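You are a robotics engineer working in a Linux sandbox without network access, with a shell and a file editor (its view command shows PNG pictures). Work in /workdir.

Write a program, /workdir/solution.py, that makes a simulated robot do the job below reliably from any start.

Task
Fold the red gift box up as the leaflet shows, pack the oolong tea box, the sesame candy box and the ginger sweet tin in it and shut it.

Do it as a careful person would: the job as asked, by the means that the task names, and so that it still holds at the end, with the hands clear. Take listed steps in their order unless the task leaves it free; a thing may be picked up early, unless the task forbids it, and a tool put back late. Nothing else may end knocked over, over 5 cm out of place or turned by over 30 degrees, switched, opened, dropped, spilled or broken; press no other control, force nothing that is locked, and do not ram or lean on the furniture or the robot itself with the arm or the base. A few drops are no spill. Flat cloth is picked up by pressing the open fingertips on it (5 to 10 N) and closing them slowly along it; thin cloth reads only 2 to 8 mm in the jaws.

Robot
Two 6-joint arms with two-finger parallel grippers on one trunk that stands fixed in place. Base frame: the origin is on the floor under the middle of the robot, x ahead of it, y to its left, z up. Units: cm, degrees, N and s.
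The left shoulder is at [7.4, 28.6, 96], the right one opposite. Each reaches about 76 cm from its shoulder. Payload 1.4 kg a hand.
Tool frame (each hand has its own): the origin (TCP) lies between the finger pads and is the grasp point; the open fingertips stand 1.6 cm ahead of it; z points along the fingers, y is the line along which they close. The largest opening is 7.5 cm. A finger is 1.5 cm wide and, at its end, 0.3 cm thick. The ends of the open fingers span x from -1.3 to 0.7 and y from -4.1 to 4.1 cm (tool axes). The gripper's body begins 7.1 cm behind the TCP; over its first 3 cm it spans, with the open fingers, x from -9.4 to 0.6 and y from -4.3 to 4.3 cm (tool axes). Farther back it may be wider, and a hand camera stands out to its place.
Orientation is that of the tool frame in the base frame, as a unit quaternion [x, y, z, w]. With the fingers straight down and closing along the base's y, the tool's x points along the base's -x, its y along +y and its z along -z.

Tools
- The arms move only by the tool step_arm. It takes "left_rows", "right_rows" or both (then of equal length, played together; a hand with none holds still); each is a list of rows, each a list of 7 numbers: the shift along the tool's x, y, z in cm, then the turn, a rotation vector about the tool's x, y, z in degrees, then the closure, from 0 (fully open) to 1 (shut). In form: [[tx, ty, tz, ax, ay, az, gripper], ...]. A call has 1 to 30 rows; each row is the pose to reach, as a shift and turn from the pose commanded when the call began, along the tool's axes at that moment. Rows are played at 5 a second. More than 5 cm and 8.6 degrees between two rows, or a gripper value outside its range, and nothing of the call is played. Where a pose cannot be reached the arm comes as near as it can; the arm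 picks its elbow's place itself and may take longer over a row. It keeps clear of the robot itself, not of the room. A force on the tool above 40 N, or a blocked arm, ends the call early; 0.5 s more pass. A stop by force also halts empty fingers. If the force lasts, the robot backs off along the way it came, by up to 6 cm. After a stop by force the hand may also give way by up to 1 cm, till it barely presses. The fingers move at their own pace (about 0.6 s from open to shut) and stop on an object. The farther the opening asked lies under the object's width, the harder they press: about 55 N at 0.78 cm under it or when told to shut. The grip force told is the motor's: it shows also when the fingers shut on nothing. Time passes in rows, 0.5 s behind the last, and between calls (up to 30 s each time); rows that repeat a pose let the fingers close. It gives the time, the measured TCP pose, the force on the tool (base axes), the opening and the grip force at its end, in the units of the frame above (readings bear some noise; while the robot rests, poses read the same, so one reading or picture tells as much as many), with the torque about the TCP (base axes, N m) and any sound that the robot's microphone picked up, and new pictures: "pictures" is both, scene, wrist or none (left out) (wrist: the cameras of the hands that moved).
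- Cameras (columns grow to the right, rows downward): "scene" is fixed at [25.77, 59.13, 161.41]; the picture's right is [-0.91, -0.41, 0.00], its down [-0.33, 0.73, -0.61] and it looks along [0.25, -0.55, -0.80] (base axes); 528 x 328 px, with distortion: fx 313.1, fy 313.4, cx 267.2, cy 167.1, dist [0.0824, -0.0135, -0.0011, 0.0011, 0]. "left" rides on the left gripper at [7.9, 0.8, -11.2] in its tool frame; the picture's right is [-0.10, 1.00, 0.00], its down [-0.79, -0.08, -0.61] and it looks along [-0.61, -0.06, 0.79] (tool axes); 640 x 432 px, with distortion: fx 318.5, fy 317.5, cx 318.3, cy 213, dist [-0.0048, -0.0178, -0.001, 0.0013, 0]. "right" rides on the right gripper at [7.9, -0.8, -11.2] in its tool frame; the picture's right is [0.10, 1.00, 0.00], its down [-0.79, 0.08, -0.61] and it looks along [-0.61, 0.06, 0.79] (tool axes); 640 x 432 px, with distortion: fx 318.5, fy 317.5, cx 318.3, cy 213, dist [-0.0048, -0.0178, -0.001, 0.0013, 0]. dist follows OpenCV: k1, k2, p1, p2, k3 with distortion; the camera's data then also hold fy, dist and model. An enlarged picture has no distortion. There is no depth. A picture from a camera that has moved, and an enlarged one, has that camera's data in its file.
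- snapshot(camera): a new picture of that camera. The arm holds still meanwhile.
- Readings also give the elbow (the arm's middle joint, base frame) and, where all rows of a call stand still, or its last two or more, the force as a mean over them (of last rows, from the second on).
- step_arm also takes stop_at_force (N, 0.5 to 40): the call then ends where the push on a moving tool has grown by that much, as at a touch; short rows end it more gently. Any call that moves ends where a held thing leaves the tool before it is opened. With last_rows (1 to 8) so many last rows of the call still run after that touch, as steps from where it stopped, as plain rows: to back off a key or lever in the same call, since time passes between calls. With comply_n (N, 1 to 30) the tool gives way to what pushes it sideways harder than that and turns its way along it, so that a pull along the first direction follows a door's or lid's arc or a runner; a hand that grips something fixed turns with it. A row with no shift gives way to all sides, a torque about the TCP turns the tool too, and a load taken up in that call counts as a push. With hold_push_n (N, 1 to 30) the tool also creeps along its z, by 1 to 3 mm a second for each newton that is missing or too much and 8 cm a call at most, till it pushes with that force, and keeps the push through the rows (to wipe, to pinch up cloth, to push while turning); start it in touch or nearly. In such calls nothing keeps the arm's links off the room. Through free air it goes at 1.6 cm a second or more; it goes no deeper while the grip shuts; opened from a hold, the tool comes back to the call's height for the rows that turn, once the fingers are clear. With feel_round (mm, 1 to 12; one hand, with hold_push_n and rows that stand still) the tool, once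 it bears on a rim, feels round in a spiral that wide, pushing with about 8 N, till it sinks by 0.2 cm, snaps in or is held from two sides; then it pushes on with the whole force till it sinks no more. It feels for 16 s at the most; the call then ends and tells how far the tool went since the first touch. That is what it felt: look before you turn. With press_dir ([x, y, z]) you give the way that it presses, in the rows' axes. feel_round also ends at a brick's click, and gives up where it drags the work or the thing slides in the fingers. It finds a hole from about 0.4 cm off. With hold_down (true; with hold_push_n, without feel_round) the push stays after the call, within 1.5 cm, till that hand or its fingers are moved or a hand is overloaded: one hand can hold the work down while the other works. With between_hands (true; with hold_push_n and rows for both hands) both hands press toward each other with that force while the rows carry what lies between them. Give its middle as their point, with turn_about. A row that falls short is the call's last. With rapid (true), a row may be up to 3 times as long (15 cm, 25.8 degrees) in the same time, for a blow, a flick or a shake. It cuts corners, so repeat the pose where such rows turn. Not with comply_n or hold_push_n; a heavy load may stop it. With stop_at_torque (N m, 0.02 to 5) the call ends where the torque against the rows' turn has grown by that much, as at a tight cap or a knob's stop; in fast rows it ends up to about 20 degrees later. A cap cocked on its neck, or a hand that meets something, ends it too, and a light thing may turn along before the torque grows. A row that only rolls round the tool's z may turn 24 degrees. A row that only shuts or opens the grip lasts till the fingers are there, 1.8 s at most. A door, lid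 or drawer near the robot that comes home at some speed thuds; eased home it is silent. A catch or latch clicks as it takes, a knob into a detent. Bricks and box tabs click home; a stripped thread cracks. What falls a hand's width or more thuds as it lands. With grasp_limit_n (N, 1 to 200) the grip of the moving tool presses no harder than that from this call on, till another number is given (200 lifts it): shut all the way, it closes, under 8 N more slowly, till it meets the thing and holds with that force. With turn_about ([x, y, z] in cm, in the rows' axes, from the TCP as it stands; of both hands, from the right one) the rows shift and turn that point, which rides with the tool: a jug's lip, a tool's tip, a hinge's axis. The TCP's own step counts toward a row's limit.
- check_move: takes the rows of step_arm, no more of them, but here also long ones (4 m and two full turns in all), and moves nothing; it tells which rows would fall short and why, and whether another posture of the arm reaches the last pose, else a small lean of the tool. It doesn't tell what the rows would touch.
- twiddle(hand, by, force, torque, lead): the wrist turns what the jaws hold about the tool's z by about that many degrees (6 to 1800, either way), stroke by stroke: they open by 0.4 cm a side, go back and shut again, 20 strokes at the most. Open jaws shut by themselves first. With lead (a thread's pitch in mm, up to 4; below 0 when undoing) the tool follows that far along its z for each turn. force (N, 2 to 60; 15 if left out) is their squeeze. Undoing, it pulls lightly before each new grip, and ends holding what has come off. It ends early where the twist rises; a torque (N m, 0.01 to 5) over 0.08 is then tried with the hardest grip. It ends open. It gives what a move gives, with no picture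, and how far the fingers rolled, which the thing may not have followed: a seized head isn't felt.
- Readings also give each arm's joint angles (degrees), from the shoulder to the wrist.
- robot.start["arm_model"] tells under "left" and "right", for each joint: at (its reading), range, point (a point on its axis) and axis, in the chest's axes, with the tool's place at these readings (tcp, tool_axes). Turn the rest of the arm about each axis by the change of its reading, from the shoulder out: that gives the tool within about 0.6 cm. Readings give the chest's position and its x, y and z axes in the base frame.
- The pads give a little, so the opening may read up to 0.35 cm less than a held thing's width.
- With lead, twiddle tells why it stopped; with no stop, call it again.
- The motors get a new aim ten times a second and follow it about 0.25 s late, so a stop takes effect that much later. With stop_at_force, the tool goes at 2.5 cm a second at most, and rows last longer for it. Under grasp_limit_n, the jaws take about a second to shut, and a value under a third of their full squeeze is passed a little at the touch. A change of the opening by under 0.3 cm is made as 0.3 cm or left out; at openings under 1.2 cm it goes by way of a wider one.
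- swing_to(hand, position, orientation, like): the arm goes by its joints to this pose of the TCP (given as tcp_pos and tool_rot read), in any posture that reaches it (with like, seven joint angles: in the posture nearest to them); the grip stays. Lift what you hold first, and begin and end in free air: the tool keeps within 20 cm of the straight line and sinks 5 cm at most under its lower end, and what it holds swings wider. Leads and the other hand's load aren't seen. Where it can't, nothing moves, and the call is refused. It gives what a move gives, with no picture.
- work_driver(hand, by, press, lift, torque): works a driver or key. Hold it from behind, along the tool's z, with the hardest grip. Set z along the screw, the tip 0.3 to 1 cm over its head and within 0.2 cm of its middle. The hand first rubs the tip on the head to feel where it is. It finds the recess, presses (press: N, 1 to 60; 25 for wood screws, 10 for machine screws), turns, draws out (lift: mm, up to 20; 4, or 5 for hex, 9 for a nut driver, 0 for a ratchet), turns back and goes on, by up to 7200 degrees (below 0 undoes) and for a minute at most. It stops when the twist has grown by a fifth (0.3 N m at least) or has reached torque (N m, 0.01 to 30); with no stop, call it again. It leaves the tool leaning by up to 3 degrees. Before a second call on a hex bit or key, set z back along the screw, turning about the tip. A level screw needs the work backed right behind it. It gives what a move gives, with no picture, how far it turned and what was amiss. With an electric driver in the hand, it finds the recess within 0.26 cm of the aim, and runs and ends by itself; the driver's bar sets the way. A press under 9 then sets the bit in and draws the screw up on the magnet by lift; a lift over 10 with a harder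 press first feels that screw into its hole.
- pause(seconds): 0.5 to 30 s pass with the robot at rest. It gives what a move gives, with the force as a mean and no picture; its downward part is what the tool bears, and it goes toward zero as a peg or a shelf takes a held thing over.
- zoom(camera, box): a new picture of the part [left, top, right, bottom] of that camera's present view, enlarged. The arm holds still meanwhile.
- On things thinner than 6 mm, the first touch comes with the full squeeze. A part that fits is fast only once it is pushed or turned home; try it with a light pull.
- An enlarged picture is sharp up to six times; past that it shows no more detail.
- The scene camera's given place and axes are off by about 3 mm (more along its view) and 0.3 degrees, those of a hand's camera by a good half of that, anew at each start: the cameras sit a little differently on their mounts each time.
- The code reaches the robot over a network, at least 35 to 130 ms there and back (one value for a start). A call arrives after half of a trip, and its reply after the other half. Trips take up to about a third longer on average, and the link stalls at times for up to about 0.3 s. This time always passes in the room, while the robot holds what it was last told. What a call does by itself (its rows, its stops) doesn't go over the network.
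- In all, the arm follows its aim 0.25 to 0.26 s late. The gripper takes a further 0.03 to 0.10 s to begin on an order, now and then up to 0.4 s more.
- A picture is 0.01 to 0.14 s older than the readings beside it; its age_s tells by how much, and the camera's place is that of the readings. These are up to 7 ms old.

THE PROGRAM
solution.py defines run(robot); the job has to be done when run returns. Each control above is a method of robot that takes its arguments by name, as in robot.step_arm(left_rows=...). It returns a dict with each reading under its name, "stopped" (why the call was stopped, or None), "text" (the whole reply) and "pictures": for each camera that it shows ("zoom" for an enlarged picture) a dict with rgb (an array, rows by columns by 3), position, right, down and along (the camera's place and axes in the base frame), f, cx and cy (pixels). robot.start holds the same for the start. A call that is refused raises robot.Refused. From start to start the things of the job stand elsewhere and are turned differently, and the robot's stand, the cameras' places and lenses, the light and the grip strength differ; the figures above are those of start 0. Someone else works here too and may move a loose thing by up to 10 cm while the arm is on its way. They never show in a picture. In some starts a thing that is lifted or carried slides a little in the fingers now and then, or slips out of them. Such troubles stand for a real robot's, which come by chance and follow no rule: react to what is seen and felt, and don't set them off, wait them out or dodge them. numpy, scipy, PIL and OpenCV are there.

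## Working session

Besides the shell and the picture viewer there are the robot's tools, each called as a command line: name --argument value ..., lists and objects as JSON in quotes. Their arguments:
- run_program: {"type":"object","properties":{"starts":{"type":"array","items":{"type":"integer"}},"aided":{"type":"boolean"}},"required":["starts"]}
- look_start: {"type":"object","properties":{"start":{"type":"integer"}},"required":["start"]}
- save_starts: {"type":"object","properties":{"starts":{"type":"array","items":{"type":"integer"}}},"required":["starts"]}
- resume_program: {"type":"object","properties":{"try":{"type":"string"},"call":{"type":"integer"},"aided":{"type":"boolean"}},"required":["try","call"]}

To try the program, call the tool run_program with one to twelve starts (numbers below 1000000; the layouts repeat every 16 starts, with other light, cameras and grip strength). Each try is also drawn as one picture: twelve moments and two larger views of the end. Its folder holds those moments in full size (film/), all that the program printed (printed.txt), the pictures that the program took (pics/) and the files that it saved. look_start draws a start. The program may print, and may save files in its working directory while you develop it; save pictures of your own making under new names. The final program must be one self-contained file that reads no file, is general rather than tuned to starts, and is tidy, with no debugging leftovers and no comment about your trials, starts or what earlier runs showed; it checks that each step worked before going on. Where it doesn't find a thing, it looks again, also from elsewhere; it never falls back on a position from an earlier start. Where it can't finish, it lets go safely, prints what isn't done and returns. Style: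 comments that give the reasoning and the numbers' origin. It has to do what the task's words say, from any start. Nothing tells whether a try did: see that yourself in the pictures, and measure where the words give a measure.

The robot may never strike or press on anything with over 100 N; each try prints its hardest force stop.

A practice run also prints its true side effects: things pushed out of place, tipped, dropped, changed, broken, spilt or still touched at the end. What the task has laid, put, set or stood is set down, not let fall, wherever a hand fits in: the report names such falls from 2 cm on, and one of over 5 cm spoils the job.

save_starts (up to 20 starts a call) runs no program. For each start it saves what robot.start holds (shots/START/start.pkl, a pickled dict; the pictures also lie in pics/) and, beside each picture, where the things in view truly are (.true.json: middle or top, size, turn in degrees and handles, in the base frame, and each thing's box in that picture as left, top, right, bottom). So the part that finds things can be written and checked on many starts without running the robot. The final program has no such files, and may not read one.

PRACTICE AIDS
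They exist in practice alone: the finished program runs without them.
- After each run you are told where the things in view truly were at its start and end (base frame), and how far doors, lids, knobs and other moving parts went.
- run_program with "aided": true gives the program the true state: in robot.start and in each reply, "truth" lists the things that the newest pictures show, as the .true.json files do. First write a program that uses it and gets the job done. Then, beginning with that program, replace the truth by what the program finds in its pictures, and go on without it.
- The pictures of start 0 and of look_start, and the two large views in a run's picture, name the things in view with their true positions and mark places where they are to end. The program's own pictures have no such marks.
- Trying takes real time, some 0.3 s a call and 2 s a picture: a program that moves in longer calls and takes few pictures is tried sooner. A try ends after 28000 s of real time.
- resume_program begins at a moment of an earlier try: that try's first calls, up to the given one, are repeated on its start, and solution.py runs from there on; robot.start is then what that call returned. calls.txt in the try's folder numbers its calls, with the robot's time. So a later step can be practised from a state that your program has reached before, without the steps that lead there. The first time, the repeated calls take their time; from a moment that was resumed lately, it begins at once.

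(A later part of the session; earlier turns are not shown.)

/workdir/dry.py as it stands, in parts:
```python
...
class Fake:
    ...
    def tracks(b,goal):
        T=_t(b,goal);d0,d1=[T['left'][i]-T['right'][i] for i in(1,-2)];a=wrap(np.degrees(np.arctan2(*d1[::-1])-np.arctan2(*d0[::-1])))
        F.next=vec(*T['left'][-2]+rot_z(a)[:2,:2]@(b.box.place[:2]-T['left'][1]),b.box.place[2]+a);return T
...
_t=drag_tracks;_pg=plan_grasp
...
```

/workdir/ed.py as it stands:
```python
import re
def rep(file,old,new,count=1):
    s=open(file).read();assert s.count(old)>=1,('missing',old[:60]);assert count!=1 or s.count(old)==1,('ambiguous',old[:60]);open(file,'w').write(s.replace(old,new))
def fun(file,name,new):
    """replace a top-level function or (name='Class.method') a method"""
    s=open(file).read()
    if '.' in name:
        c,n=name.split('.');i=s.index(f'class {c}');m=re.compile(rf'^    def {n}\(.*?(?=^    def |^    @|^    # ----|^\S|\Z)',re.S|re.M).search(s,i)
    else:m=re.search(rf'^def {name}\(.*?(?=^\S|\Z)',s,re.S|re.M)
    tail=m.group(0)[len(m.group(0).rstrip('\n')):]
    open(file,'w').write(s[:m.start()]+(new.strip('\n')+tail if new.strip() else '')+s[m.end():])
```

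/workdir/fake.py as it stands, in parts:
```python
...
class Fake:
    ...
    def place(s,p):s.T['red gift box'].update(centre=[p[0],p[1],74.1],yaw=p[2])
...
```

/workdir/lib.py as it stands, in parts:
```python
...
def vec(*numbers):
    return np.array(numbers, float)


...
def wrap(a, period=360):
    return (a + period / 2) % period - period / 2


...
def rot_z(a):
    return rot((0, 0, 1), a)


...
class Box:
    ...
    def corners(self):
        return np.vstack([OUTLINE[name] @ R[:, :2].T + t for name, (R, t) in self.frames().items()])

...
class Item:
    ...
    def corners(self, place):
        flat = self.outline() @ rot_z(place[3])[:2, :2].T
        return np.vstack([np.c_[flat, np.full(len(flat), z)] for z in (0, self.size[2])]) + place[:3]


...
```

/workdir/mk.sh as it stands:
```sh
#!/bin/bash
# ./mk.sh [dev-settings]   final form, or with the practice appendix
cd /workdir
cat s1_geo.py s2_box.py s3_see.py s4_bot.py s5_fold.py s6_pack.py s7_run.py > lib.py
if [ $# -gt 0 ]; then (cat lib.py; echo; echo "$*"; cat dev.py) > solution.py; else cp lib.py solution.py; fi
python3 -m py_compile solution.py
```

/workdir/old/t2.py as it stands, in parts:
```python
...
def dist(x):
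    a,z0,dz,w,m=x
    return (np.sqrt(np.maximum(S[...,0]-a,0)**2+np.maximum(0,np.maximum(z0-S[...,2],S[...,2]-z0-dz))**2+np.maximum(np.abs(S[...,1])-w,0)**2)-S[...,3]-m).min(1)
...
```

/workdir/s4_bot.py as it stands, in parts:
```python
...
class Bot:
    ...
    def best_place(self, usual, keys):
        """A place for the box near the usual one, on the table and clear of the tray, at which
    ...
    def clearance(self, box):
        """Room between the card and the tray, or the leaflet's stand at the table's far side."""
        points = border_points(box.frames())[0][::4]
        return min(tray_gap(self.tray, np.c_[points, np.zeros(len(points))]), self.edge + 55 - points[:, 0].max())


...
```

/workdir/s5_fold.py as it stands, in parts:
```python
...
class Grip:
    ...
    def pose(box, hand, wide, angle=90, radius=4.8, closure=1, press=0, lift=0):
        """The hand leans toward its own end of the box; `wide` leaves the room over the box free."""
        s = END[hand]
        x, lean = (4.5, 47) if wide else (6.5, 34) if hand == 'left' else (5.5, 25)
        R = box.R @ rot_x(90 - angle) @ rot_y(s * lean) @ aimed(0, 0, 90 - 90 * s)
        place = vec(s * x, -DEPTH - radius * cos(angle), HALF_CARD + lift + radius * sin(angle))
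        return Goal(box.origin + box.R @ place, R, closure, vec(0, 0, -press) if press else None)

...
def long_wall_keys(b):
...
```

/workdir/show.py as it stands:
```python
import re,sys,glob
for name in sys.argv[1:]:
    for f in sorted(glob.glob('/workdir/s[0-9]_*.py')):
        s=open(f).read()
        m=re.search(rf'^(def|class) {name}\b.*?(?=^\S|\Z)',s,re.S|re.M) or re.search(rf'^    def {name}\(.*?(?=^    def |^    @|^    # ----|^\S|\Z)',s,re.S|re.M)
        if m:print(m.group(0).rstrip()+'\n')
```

```bash
cd /workdir && wc -l s*.py solution.py
```

```text
   245 s1_geo.py
   119 s2_box.py
   375 s3_see.py
   371 s4_bot.py
  1103 s5_fold.py
   279 s6_pack.py
    52 s7_run.py
     6 show.py
  2544 solution.py
  2544 solution.py
  7638 total
```

```bash
cd /workdir && python3 show.py lay_out hold Grip long_wall_keys best_place
```

```text
def lay_out(b):
    """Bring the blank before the robot with its lid to the left, so that each hand has a wall."""
    survey(b)
    goal = b.best_place((45, 13, 0), long_wall_keys(b))
    slips = np.zeros((len(NOTCHES), len(NOTCHES)))
    for _ in range(22):
        if np.abs((goal - b.box.place) / (1.5, 1.5, 4.5)).max() < 1:
            break
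        way = way_to(b, goal)
        aim = next((p for p in way if np.abs((p - b.box.place) / (2.5, 2.5, 9)).max() > 1), goal)
        start, (tracks, notches, end) = b.box.place, drag_tracks(b, aim, slips)
        drag(b, tracks)
        if not find_blank(b):
            survey(b)
        slips[notches] += apart_by(b.box.place, end) > .65 * apart_by(start, end)
    if np.abs((goal - b.box.place) / (3, 3, 9)).max() > 1:
        raise Stuck('the blank does not follow the fingers')
    b.park('left', 'right')

def hold(b, hand, place=None, angle=90.5, wide=False):
    """Have the box held down by this hand, at the given place or where it is."""
    if b.grip and (b.grip.hand, b.grip.wide) != (hand, wide):
        let_go(b)
    for _ in range(4):
        b.grip = b.grip or Grip(b, hand, wide)
        if b.grip.holds():
            far = place is not None and np.abs((place - b.box.place) / (1, 1, 3)).max() > 1
            if far:
                b.grip.carry(place)
            b.grip.press(angle)
            b.see(moved=3 if far else 1)
            if b.grip.holds():
                return
        let_go(b)
        b.see(hand, guess={'front wall': (88, 8)}, moved=5)
    raise Stuck('the front wall slips out of the fingers')

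class Grip:
    """One hand's pinch on the front wall, by which the box is carried and held down."""

    def __init__(self, b, hand, wide):
        self.b, self.hand, self.wide = b, hand, wide
        b.approach(hand, lambda: Grip.pose(b.box, hand, wide, min(90, b.angle('front wall')), 12, .4), 'front wall')
        self.box, self.angle = b.box.copy(), min(90, b.angle('front wall'))
        b.move(hand, self.at(self.angle, 9, .4), self.at(self.angle, closure=.4), speed=2)
        b.move(hand, self.at(self.angle), self.at(self.angle), grasp_limit_n=45)

    @staticmethod
    def pose(box, hand, wide, angle=90, radius=4.8, closure=1, press=0, lift=0):
        """The hand leans toward its own end of the box; `wide` leaves the room over the box free."""
        s = END[hand]
        x, lean = (4.5, 47) if wide else (6.5, 34) if hand == 'left' else (5.5, 25)
        R = box.R @ rot_x(90 - angle) @ rot_y(s * lean) @ aimed(0, 0, 90 - 90 * s)
        place = vec(s * x, -DEPTH - radius * cos(angle), HALF_CARD + lift + radius * sin(angle))
        return Goal(box.origin + box.R @ place, R, closure, vec(0, 0, -press) if press else None)

    def at(self, *how, **more):
        return Grip.pose(self.box, self.hand, self.wide, *how, **more)

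    def holds(self):
        """Card between the pads reads 0.2 cm, and the box has to be where the hand took it."""
        slip = (self.b.box.place - self.box.place) / (2, 2, 7)
        return .08 < self.b.width(self.hand) < .8 and np.abs(slip).max() < 1

    def carry(self, goal):
        b, arm = self.b, self.b.arm[self.hand]

        def holder_gap(place):
            pose = Grip.pose(Box(place), self.hand, self.wide, self.angle)
            q, miss = arm.solve(pose.p, pose.R)
            return min(arm.slack(q) / 3 - 2 * miss, trunk_gap(arm.spheres(q, 1)) + 1.5)

        slip, goals = self.box.place - b.box.place, []
        for place in way_to(b, goal, holder_gap):
            start = self.box.place
            for self.box.place in np.linspace(start, place + slip, int(np.abs((place - start) / (2, 2, 5)).max()) + 2)[1:]:
                goals.append(self.at(self.angle, lift=.15))
        b.relax(self.hand)
        b.move(self.hand, *goals, speed=1.5, turn=4)
        b.box.place = np.array(goal, float)

    def press(self, angle, force=13):
        """Hold the box down, with the front wall at this angle."""
        self.b.move(self.hand, self.at(angle, press=force), speed=1)
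        self.angle = self.b.box.angles['front wall'] = angle

    def stand(self):
        """Bring the front wall exactly upright."""
        self.b.track(self.hand, self.at(max(self.angle, 86), press=5), self.at(90, press=5), speed=1)
        self.press(90, 14)

    def release(self):
        b, hand = self.b, self.hand
        b.track(hand, self.at(max(self.angle, 86), press=5), self.at(89, press=5), speed=1)
        b.relax(hand)
        b.move(hand, self.at(89))
        b.move(hand, self.at(89, closure=.4), self.at(89, closure=.4))
        b.move(hand, self.at(87, 12, .4), speed=2)

def long_wall_keys(b):
    low = aimed(90, 30, 180)
    steep = aimed(90, 8, 180)
    return [('right', b.at((LINE, -18, 2), low, 0, finger(low, (0, 1, 0)))),
            ('right', b.at((LINE, -13, 1), steep, 0, finger(steep, (0, 1, 0)), (0, 12, 0))),
            ('right', on_wall(b, 'front wall', 8, radius=9)), ('right', on_wall(b, 'front wall', 148)),
            ('right', b.at((LINE, .2, .3), FLOOR_HOLDER, 1)), ('right', b.at((LINE, -7.5, 0), BACKSTOP, 1)),
            ('left', b.at((-3, 5.5, .3), aimed(277, 48, 180), 1)), ('left', on_page(b, 105, 24)),
            ('left', on_page(b, 58, 31)), ('left', on_wall(b, 'back wall', 36)),
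            ('left', b.at((LINE, 37, 2), aimed(270, 10, 180), 0))]

    def best_place(self, usual, keys):
        """A place for the box near the usual one, on the table and clear of the tray, at which
        the key poses (hand, goal at the box's present place) are well within reach."""
        B, origin = self.box.R, self.box.origin
        keys = [(self.arm[h], B.T @ (p - origin), B.T @ R, g.closure or 0) for h, g in keys for p, R in [self.aim(h, g)]]

        def cost(place):
            box = Box(place, self.box.angles)
            corners = box.corners()
            gaps = [self.clearance(box), corners[:4, 0].min() - self.edge + 1]
            for arm, p, R, closure in keys:
                q, miss = arm.solve(box.origin + box.R @ p, box.R @ R)
                S = arm.spheres(q, closure)
                gaps += [arm.slack(q) / 5 - 2 * miss, trunk_gap(S) + .5, tray_gap(self.tray, S) + .5]
            return (np.maximum(2 - np.array(gaps), 0) ** 2).sum() + .01 * (((place - usual) / (1, 1, 1.5)) ** 2).sum()

        return descend(cost, usual, np.diag([1, 1, 3]), (4, 2, 1))
```

```bash
cd /workdir && python3 show.py descend way_to overfold_back make_ready && cat s7_run.py && cat t12.py
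```

```text
def descend(cost, start, axes, sizes):
    """Pattern search: step along the axes while that lowers the cost, in ever smaller steps."""
    best = np.array(start, float)
    least = cost(best)
    for size in sizes:
        while True:
            trials = [best + k * size * np.array(axis) for axis in axes for k in (1, -1)]
            costs = [cost(trial) for trial in trials]
            if min(costs) >= least:
                break
            least, best = min(costs), trials[np.argmin(costs)]
    return best

def way_to(b, goal, holder_gap=lambda place: 9):
    """Places by which the box gets to the goal; to turn it may have to draw away from the tray."""
    start = b.box.place

    def gap(place):
        return min(b.clearance(Box(place, b.box.angles)), holder_gap(place))

    def tightest(way):
        legs = zip([start] + way, way)
        return min(gap(p) for a, c in legs for p in np.linspace(a, c, int(np.abs((c - a) / (3, 3, 8)).max()) + 2))

    enough = min(2.5, gap(start), gap(goal)) - .3
    ways = [[goal]]
    for dy in (0, 3, 6, 9, 12):
        for x in (start[0], goal[0], goal[0] + 2, goal[0] - 4):
            y = max(start[1], goal[1]) + dy
            ways.append([vec(x, y, start[2]), vec(x, y, goal[2]), goal])
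    gaps = []
    for way in ways:
        gaps.append(tightest(way))
        if gaps[-1] >= enough:
            break
    return ways[np.argmax(gaps)]

def overfold_back(b, target):
    """Press the wall down to the target. Its ears bear on the side walls and have to be bent back,
    which takes 18 to 33 N; near 150 they give way all at once, and the push has to be eased."""
    wall, lid = 'back wall', b.angle('lid')
    b.relax('left')
    for push in range(18, 34, 3):
        b.move('left', on_wall(b, wall, 147, push), speed=1)
        b.wait(1)
        angle = max(b.angle(wall) + 3, 143)     # from 146 on the lid lies on the right hand
        b.see('left', guess={wall: (angle, 7), 'lid': (min(lid, 154 - angle), 6),
                             **dict.fromkeys(ears_of(wall), (-1.9 * (angle - 135), 4))}, moved=2)
        if not 115 < b.angle(wall) < target:
            break
    if b.angle(wall) > 115:
        push -= ramp(b.angle(wall), (147, 0), (151, 4))
        b.move('left', on_wall(b, wall, 147, push), speed=1)
        b.wait(25)
    return push

def make_ready(b):
    """Turn the box so that the right arm reaches into it along its length."""
    keys = [('right', into_box(b, item, 25, item.spot, 0)[i]) for item in items() for i in (0, -1)]
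    keys += [('right', over_box(b)), ('right', Grip.pose(b.box, 'right', True))]
    hold(b, 'right', b.best_place(PACK_PLACE, keys), wide=True)
    let_go(b)
    look_in(b)


# -------------------------------------------------------------------------------------- the job

def job():
    """The leaflet's order: long walls, then ears and side wall at each end, then the lid."""
    return [('lay the blank out', lay_out),
            ('raise the front wall', front_wall),
            ('raise the back wall', back_wall),
            *[(f'{what} on the {hand}', step, hand) for hand in ('right', 'left')
              for what, step in (('fold the ears in', end_ears), ('lock the side wall', end_wall))],
            ("fold the lid's tuck flap", fold_tuck),
            ('set the box ready for packing', make_ready),
            *[(f'pack the {item.name}', pack, item) for item in items()],
            *[(f"fold the lid's {hand} wing", fold_wing, hand) for hand in END],
            ('shut the lid', shut)]


def hands_off(b):
    """Let go of the box and take both hands away."""
    b.grip = None
    for hand in END:
        if b.pose(hand)[0][2] < TABLE + 20:
            b.back_off(hand)
    b.park(*END)


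def carry_out(b, step, *arguments):
    """Each step goes by what it sees of the box, so after a stop it can simply be begun again."""
    for _ in range(2):
        try:
            return step(b, *arguments)
        except (Bumped, b.robot.Refused):
            hands_off(b)
            if b.box:
                b.see(*END, moved=3)
    step(b, *arguments)


def run(robot):
    b, steps = Bot(robot), job()
    try:
        while steps:
            carry_out(b, *steps[0][1:])
            steps.pop(0)
        print('The box is folded, packed and shut.')
    except (Stuck, Bumped, robot.Refused) as trouble:
        reason = trouble if isinstance(trouble, Stuck) else 'an arm is stopped again and again'
        print(f'Giving up: {reason}. Not done: ' + '; '.join(step[0] for step in steps) + '.')
        try:
            hands_off(b)
        except (Bumped, robot.Refused):
            print('The hands could not be drawn back all the way.')
from lib import *
import pickle,glob,time
import multiprocessing as mp
np.set_printoptions(precision=1,suppress=True)
class B(Bot):
    def __init__(s):pass
    def joints(s,h):return s.q[h]
def mkb(d):
    st,M,box,g,goal,tr,ck=pickle.load(open(d+'/step0.pkl','rb'))
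    L=[l for l in open(d+'/log.txt') if ' blank True' in l or 'place lay_out' in l]
    n=lambda s:vec(*map(float,s.split()))
    P=re.findall(r'\[([^\]]*)\]',L[0]);b=B();b.arm={h:Arm(M['arm_model'][h],np.array(M['chest position']),h) for h in END}
    b.tray=n(P[-1]);b.edge=float(L[0].split()[-1]);b.box=Box(n(P[0]));b.offsets={h:Offsets(b.arm[h]) for h in END};b.trim={h:np.zeros(6) for h in END}
    b.q={h:b.arm[h].solve(vec(32,-END[h]*30,96),DOWN)[0] for h in END};return b
def gaps(b,h,g):
    p,R=b.aim(h,g);q,miss=b.arm[h].solve(p,R);S=b.arm[h].spheres(q,g.closure or 0);return vec(b.arm[h].slack(q)/5-2*miss,trunk_gap(S)+.5,tray_gap(b.tray,S)+.5)
def f(d):
    b=mkb(d);K=lambda:long_wall_keys(b);X=lambda:[('left',on_wall(b,'back wall',147,24)),('left',Grip.pose(b.box,'left',False,73))]
    p0=b.best_place((45,13,0),K());p1=b.best_place((45,13,0),K()+X());t=d[-2:]
    for p in (p0,p1):
        b.box=Box(p);G=np.array([gaps(b,*k) for k in K()]);t+=f' {p} {G.min(0)} {G.argmin(0)} c{b.clearance(b.box):.1f} X{np.array([gaps(b,*k)[1] for k in X()])} |'
    return t
if __name__=='__main__':
    print('\n'.join(mp.Pool(2).map(f,sorted(glob.glob('runs/085_start*')+glob.glob('runs/084_start6[03]')))))
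    b=mkb('runs/085_start67')
    for p in ((34.3,17.7,8),(38.3,19,2),(36,15,0)):
        b.box=Box(p)
        for x,lean in ((6.5,34),(4.5,47),(2,20),(0,15),(-3,15)):
            R=b.box.R@rot_x(17)@rot_y(-lean)@aimed(0,0,180);print(p,x,lean,gaps(b,'left',Goal(b.box.origin+b.box.R@vec(-x,-DEPTH-1.4,4.8),R,1))[:2],end='; ')
        print()
```

```bash
cd /workdir && cat > e1.py <<'EOF'
from ed import *
rep('s4_bot.py','def best_place(self, usual, keys):','def best_place(self, usual, keys, least_x=0):')
rep('s4_bot.py',"gaps = [self.clearance(box), corners[:4, 0].min() - self.edge + 1]","gaps = [self.clearance(box), corners[:4, 0].min() - self.edge + 1, place[0] - least_x + 2]")
rep('s5_fold.py',"goal = b.best_place((45, 13, 0), long_wall_keys(b))","goal = b.best_place((45, 13, 0), long_wall_keys(b), 43)     # nearer in, the left arm meets the trunk")
rep('s5_fold.py',"""        b.box.place = np.array(goal, float)

    def press""","""        self.box.place[:2] += (b.pose(self.hand)[0] - goals[-1].p)[:2] * (dist(b.pose(self.hand)[0], goals[-1].p) > 2.5)
        b.box.place = self.box.place - slip

    def press""")
EOF
python3 e1.py; grep -n "^def dist\|^def norm\|^norm" s1_geo.py; python3 show.py pose at move | head -80
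```

```text
    def pose(self, q):
        return self.chain(q)[:2]

    def pose(self, hand):
        (p, R), error = self.reading(hand), self.error(hand)
        return p + error[:3], from_vector(error[3:]) @ R

    def pose(box, hand, wide, angle=90, radius=4.8, closure=1, press=0, lift=0):
        """The hand leans toward its own end of the box; `wide` leaves the room over the box free."""
        s = END[hand]
        x, lean = (4.5, 47) if wide else (6.5, 34) if hand == 'left' else (5.5, 25)
        R = box.R @ rot_x(90 - angle) @ rot_y(s * lean) @ aimed(0, 0, 90 - 90 * s)
        place = vec(s * x, -DEPTH - radius * cos(angle), HALF_CARD + lift + radius * sin(angle))
        return Goal(box.origin + box.R @ place, R, closure, vec(0, 0, -press) if press else None)

    def at(self, q):
        if not self.seen:
            return np.zeros(6)
        shares, J = self.shared(q), self.arm.jacobian(q)
        shares[-1] += .4 ** 2 * np.exp(-np.linalg.norm(q - self.seen[-1][0]) / 40)
        return shares @ self.pulls + J.T @ np.linalg.solve(J @ J.T + .002 * np.eye(6), (*self.shift, 0, 0, 0))

    def at(self, *how, **more):
        return Grip.pose(self.box, self.hand, self.wide, *how, **more)

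    def move(self, hand, *goals, **options):
        return self.go({hand: goals}, **options)
```

```bash
cd /workdir && cat > e1.py <<'EOF'
from ed import *
rep('s5_fold.py',"""        self.box.place[:2] += (b.pose(self.hand)[0] - goals[-1].p)[:2] * (dist(b.pose(self.hand)[0], goals[-1].p) > 2.5)
        b.box.place = self.box.place - slip
""","""        short = (goals[-1].p - b.pose(self.hand)[0])[:2]
        if np.linalg.norm(short) > 2.5:     # more than the arm's usual lag: it has not got there
            self.box.place[:2] -= short
        b.box.place = self.box.place - slip
""")
EOF
python3 e1.py; ./mk.sh && (time timeout 500 python3 dry.py 0 3 2>&1 | tail -30)
```

```text
Traceback (most recent call last):
  File "/workdir/dry.py", line 61, in <module>
    for n in sys.argv[1:]:main(int(n))
                          ~~~~^^^^^^^^
  File "/workdir/dry.py", line 56, in main
    try:step(b,*a)
        ~~~~^^^^^^
  File "/workdir/lib.py", line 1310, in lay_out
    start, (tracks, notches, end) = b.box.place, drag_tracks(b, aim, slips)
                                                 ~~~~~~~~~~~^^^^^^^^^^^^^^^
TypeError: main.<locals>.tracks() takes 2 positional arguments but 3 were given
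real	0m1.845s
user	0m0.963s
sys	0m0.121s
```

```bash
cd /workdir && cat dry.py; python3 show.py drag drag_tracks
```

```text
"""kinematics-only dry run of lib.py: python3 dry.py STARTS"""
import json,pickle,sys,time
import lib
from lib import *
np.set_printoptions(precision=1,suppress=True,linewidth=200)
class Fake:
    class Refused(Exception):pass
    def __init__(s,n):
        s.start=pickle.load(open(f'/workdir/shots/{n}/start.pkl','rb'));T=s.T={}
        for c in('scene','left','right'):
            for t in json.load(open(f'/workdir/shots/{n}/pics/000_{c}.true.json'))['things']:T[t['name']]=t
        s.r=dict(s.start);s.n=s.rows=s.pics=s.t=0;s.told={};s.q={h:np.array(s.r[h+'_joint angles'])[Arm.JOINTS] for h in END};s.g=dict.fromkeys(END,0);s.w=.2
    def step_arm(s,left_rows=None,right_rows=None,**kw):
        b=s.b;rows={h:x for h,x in(('left',left_rows),('right',right_rows)) if x};cmd=dict(b.command);w=np.zeros(6)+99;s.n+=1;F=b.box.frames() if b.box else {}
        n=len(list(rows.values())[0]);assert n<=30;s.t+=n/5+.6
        for i in range(n):
            for h in rows:
                r=np.array(rows[h][i]);p,R=b.command[h];new=(p+R@r[:3],R@from_vector(r[3:6]))
                assert np.linalg.norm(new[0]-cmd[h][0])<5 and np.linalg.norm(to_vector(new[1].T@cmd[h][1]))<8.6
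                cmd[h]=new;s.g[h]=r[6];s.q[h]=b.arm[h].inverse(*new,s.q[h])[0]
            if i%2 and i<n-1:continue
            S={h:b.arm[h].spheres(s.q[h],s.g[h]) for h in END}
            for h in rows:
                a=b.arm[h];free=b.goal[h].raw
                w=np.minimum(w,[s.q[h][2]-14,np.minimum(s.q[h]-a.low,a.high-s.q[h]).min()-3,sphere_gap(S['left'],S['right'])-1,trunk_gap(S[h])-.3,
                   panel_gap(F,S[h])+.3 if free else 9,tray_gap(b.tray,S[h][np.r_[4:10,14:len(S[h])]] if s.packing else S[h])+1.5*s.packing if b.tray is not None else 9])
        if w.min()<0:
            f=sys._getframe(1)
            while f.f_code.co_name in('go','move','park','track','travel','play','approach'):f=f.f_back
            k=f'{f.f_code.co_name}:{f.f_lineno}'+''.join(h[0] for h in rows);s.told[k]=np.minimum(s.told.get(k,99),w)
        s.r=dict(s.r,text='click',stopped=None)
        for h in END:
            p,R=cmd[h];q=s.q[h];g=b.goal.get(h)
            if g is not None and g.force is not None:p,R=g.p,g.R;q=b.arm[h].inverse(p,R,q)[0]
            s.r.update({h+'_tcp_pos':list(p),h+'_tool_rot':list(Rotation.from_matrix(R).as_quat()),h+'_joint angles':list(np.insert(q,2,0)),h+'_gripper_force':0,h+'_width':max(s.w,7.5*(1-s.g[h]))})
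        return s.r
    def pause(s,seconds):s.t+=seconds;return s.r
def main(n):
    F=Fake(n);b=F.b=Bot(F);t=F.T['red gift box'];tr=F.T.get('gift tray') or F.T['sesame candy box'];F.packing=0
    def survey(b):b.park('left','right');b.box=Box([*t['centre'][:2],t['yaw']]);b.tray=vec(*tr['centre'][:2],tr['yaw']);b.edge=[21.5,16.5,21.5,20.5,22.5,22.5,21.5,22.5,16.5,21.5,17.5,27.5,31.5,21.5,17.5,21.5][n]
    def see(*hands,guess=(),moved=1):
        F.pics+=1+len(hands)
        for k,(a,_) in dict(guess).items():b.box.angles[k]={140:150,141:150,143:150,145:150,120:134}.get(a,a)
        if 'left back ear' in guess and b.angle('back wall')>140:b.box.angles.update({h+' back ear':-63 for h in END})
        if 'tuck flap' in guess and guess['tuck flap'][0]==58:b.box.angles['lid']=-11
    def look(h):F.pics+=1
    def tracks(b,goal):
        T=_t(b,goal);d0,d1=[T['left'][i]-T['right'][i] for i in(1,-2)];a=wrap(np.degrees(np.arctan2(*d1[::-1])-np.arctan2(*d0[::-1])))
        F.next=vec(*T['left'][-2]+rot_z(a)[:2,:2]@(b.box.place[:2]-T['left'][1]),b.box.place[2]+a);return T
    def fb(b):b.box.place=F.next;F.drags+=1;F.pics+=4;return True
    def fi(b,it):x=F.T[it.name];it.place=vec(*x['centre'][:2],74.4,x['yaw']);F.w=it.size[1];F.packing=1
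    F.drags=0;lib.survey=survey;b.see=see;b.look=look;lib.drag_tracks=tracks;lib.find_blank=fb;lib.find_item=fi;lib.fit_item=lambda *a,**k:True;b.view=lambda c:0
    b.learn=lambda *a:0;out=[];bp=b.best_place;b.best_place=lambda *a:out.append(bp(*a)) or out[-1];plans=[];lib.plan_grasp=lambda *a:plans.append(_pg(*a)) or plans[-1];t0=time.process_time()
    for what,step,*a in job():
        if step is fold_wing:F.w=.2;F.packing=0
        try:step(b,*a)
        except Stuck as e:print('STUCK',what,e);break
    print(n,'calls',F.n,'pics',F.pics,'t %.0f'%F.t,'cpu %.0f'%(time.process_time()-t0),'drags',F.drags,*out,[tuple(int(x) for x in p) for p in plans])
    print('   ','; '.join(k+' '+' '.join('%s%.1f'%(nm,x) for nm,x in zip(('elbow','limit','arms','trunk','panel','tray'),w) if x<0) for k,w in F.told.items()))
_t=drag_tracks;_pg=plan_grasp
for n in sys.argv[1:]:main(int(n))
def drag(b, tracks):
    """Slide and turn the flat blank between two fingertips that stand on the table beside it.

    A tilted hand that falls behind its command digs in and locks. So each short step is commanded
    from where the tip has got to, with a push against friction that is adapted as it goes.
    """
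    last, push = len(tracks['left']) - 1, dict.fromkeys(END, 1.5)

    def tip(h):
        p, R = b.pose(h)
        return p + R @ TIP - (0, 0, TABLE)

    def step(i):
        goals, wanted = {}, {}
        for h in END:
            here = tip(h)
            way = tracks[h][i] - here[:2]
            length = np.linalg.norm(way) + 1e-6
            wanted[h] = here[:2], way / length, min(length, 2)
            force = vec(*way / length * push[h] * min(1, length), -4)       # 4 N keep the tip on the table
            goals[h] = [drag_goal(h, here[:2] + way / length * min(length, 2), here[2], force)]
        b.go(goals, speed=3)
        for h, (here, direction, length) in wanted.items():
            if length > .6:
                push[h] = np.clip(push[h] + length - (tip(h)[:2] - here) @ direction, .5, 10)

    for h in sorted(END, key=lambda h: -np.linalg.norm(tracks[h][0] - tip(OTHER[h])[:2])):
        b.travel(h, drag_goal(h, tracks[h][0], 5))
    b.go({h: [drag_goal(h, tracks[h][0], .2), drag_goal(h, tracks[h][0], 0, vec(0, 0, -5))] for h in END}, speed=1.5)
    for i in range(1, last):
        for _ in range(4):
            step(i)
            if max(np.linalg.norm(tracks[h][i] - tip(h)[:2]) for h in END) < (1.2 if 1 < i < last - 1 else .7):
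                break
    b.go({h: [drag_goal(h, tip(h)[:2], .5), *[drag_goal(h, tracks[h][last], z) for z in (2, 9)]] for h in END}, speed=2)

def drag_tracks(b, goal, slips):
    """For each hand the track of a notch, for as much of the way as both can reach and hold on.
    A track begins and ends 1.7 cm outside its notch. `slips` counts failures of each two notches."""
    def roomy(tracks, i):
        S = [b.arm[h].spheres(b.arm[h].solve(pose.p, pose.R)[0], 1) for h in END for pose in [drag_goal(h, tracks[h][i], 0)]]
        return min(map(trunk_gap, S)) > 1.2 and sphere_gap(*S) > 4

    spots, start, options = NOTCHES[:, 0], b.box.place, []
    outside = spots + 1.7 * unit(unit(NOTCHES[:, 1:] - spots[:, None]).sum(1))
    for way, share in part_ways(b, goal):
        places = np.linspace(start, start + way, int(max(abs(way[2]) / 5, np.hypot(*way[:2]) / 2)) + 2)
        tracks = np.array([xy @ rot_z(p[2])[:2, :2].T + p[:2]
                           for p, xy in [(start, outside), *[(p, spots) for p in places], (places[-1], outside)]])
        free = [tray_gap(b.tray, np.c_[track, np.tile((TABLE, 0), (len(track), 1))]) > 2
                and track[:, 0].min() > max(26, b.edge + 1.5) for track in tracks.swapaxes(0, 1)]
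        strain = {}
        for hand in END:
            radii = np.linalg.norm(tracks - BASE[hand], axis=2)
            near, far = radii.min(0), radii.max(0)
            strain[hand] = np.where(free & (near > 27) & (far < 61), np.maximum(far - 52, 0) + np.maximum(31 - near, 0), np.inf)
        apart = (tracks[:, :, None, 1] - tracks[:, None, :, 1]).min(0)
        holds = notch_holds(start, way)
        holds = np.minimum(holds, holds.T)
        cost = ((strain['left'][:, None] + strain['right'] + np.maximum(20 - apart, 0)) / 3
                + 4 * np.maximum(2.5 - holds, 0) ** 2 - 9 * np.log(share) + 5 * slips)
        options += [(cost[i, j], {'left': tracks[:, i], 'right': tracks[:, j]}, (i, j), places[-1])
                    for i, j in np.argwhere(np.isfinite(cost) & (holds > .4) & (apart > 3))]
    for _, chosen, notches, end in sorted(options, key=lambda option: option[0]):
        if all(roomy(chosen, i) for i in (0, -1, *[chosen[h][:, 0].argmin() for h in END])):
            return chosen, notches, end
    raise Stuck('the blank lies out of reach')
```

```bash
cd /workdir && python3 - <<'EOF'
from ed import *
rep('dry.py',"""    def tracks(b,goal):
        T=_t(b,goal);d0,d1=[T['left'][i]-T['right'][i] for i in(1,-2)];a=wrap(np.degrees(np.arctan2(*d1[::-1])-np.arctan2(*d0[::-1])))
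        F.next=vec(*T['left'][-2]+rot_z(a)[:2,:2]@(b.box.place[:2]-T['left'][1]),b.box.place[2]+a);return T""","""    def tracks(b,goal,slips):
        T=_t(b,goal,slips);F.next=T[2];return T""")
EOF
nproc; (timeout 280 python3 dry.py 0 3 2>&1 | tail -12) & (timeout 280 python3 dry.py 12 2>&1 | tail -12); wait
```

```text
2
12 calls 548 pics 149 t 1250 cpu 29 drags 3 [45. 13.  0.] [ 44.  22. -88.] [ 44.5  12.5 -90. ] [  40.   12. -104.] [ 42.5  12.  -91. ] [ 42.5  12.  -91. ] [ 41.  11. -92.] [(194, 20, 10), (194, 40, 0), (270, 20, 10)]
    __init__:1327l trunk-0.2; __init__:1328l trunk-0.2; carry:1361l trunk-0.1; twist_tuck:2129l limit-1.3
0 calls 524 pics 141 t 1234 cpu 26 drags 1 [45. 13.  0.] [ 44.  22. -88.] [ 44.5  12.5 -90. ] [  41.   12. -122.] [ 42.5  12.  -91. ] [ 42.5  12.  -91. ] [ 41.  11. -92.] [(125, 25, -10), (125, 40, 0), (210, 40, 0)]
    drag:1297lr trunk-0.2; __init__:1327l trunk-0.2; __init__:1328l trunk-0.2; carry:1361l trunk-0.1; twist_tuck:2129l limit-1.4
3 calls 522 pics 141 t 1221 cpu 27 drags 1 [44. 17.  0.] [ 42.  26. -88.] [ 44.5  12.5 -90. ] [  41.   12. -122.] [ 42.5  12.  -91. ] [ 42.5  12.  -91. ] [ 41.  11. -92.] [(282, 25, 10), (282, 40, 0), (180, 40, 0)]
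    drag:1297lr trunk-0.2; set_backstop:1635r tray-1.5; bend_lid_back:1674r tray-0.6; __init__:1327l trunk-0.0; __init__:1328l trunk-0.0; carry:1361l trunk-0.1; twist_tuck:2129l limit-1.3; pick:2403r trunk-0.4; pick:2421r trunk-0.1
```

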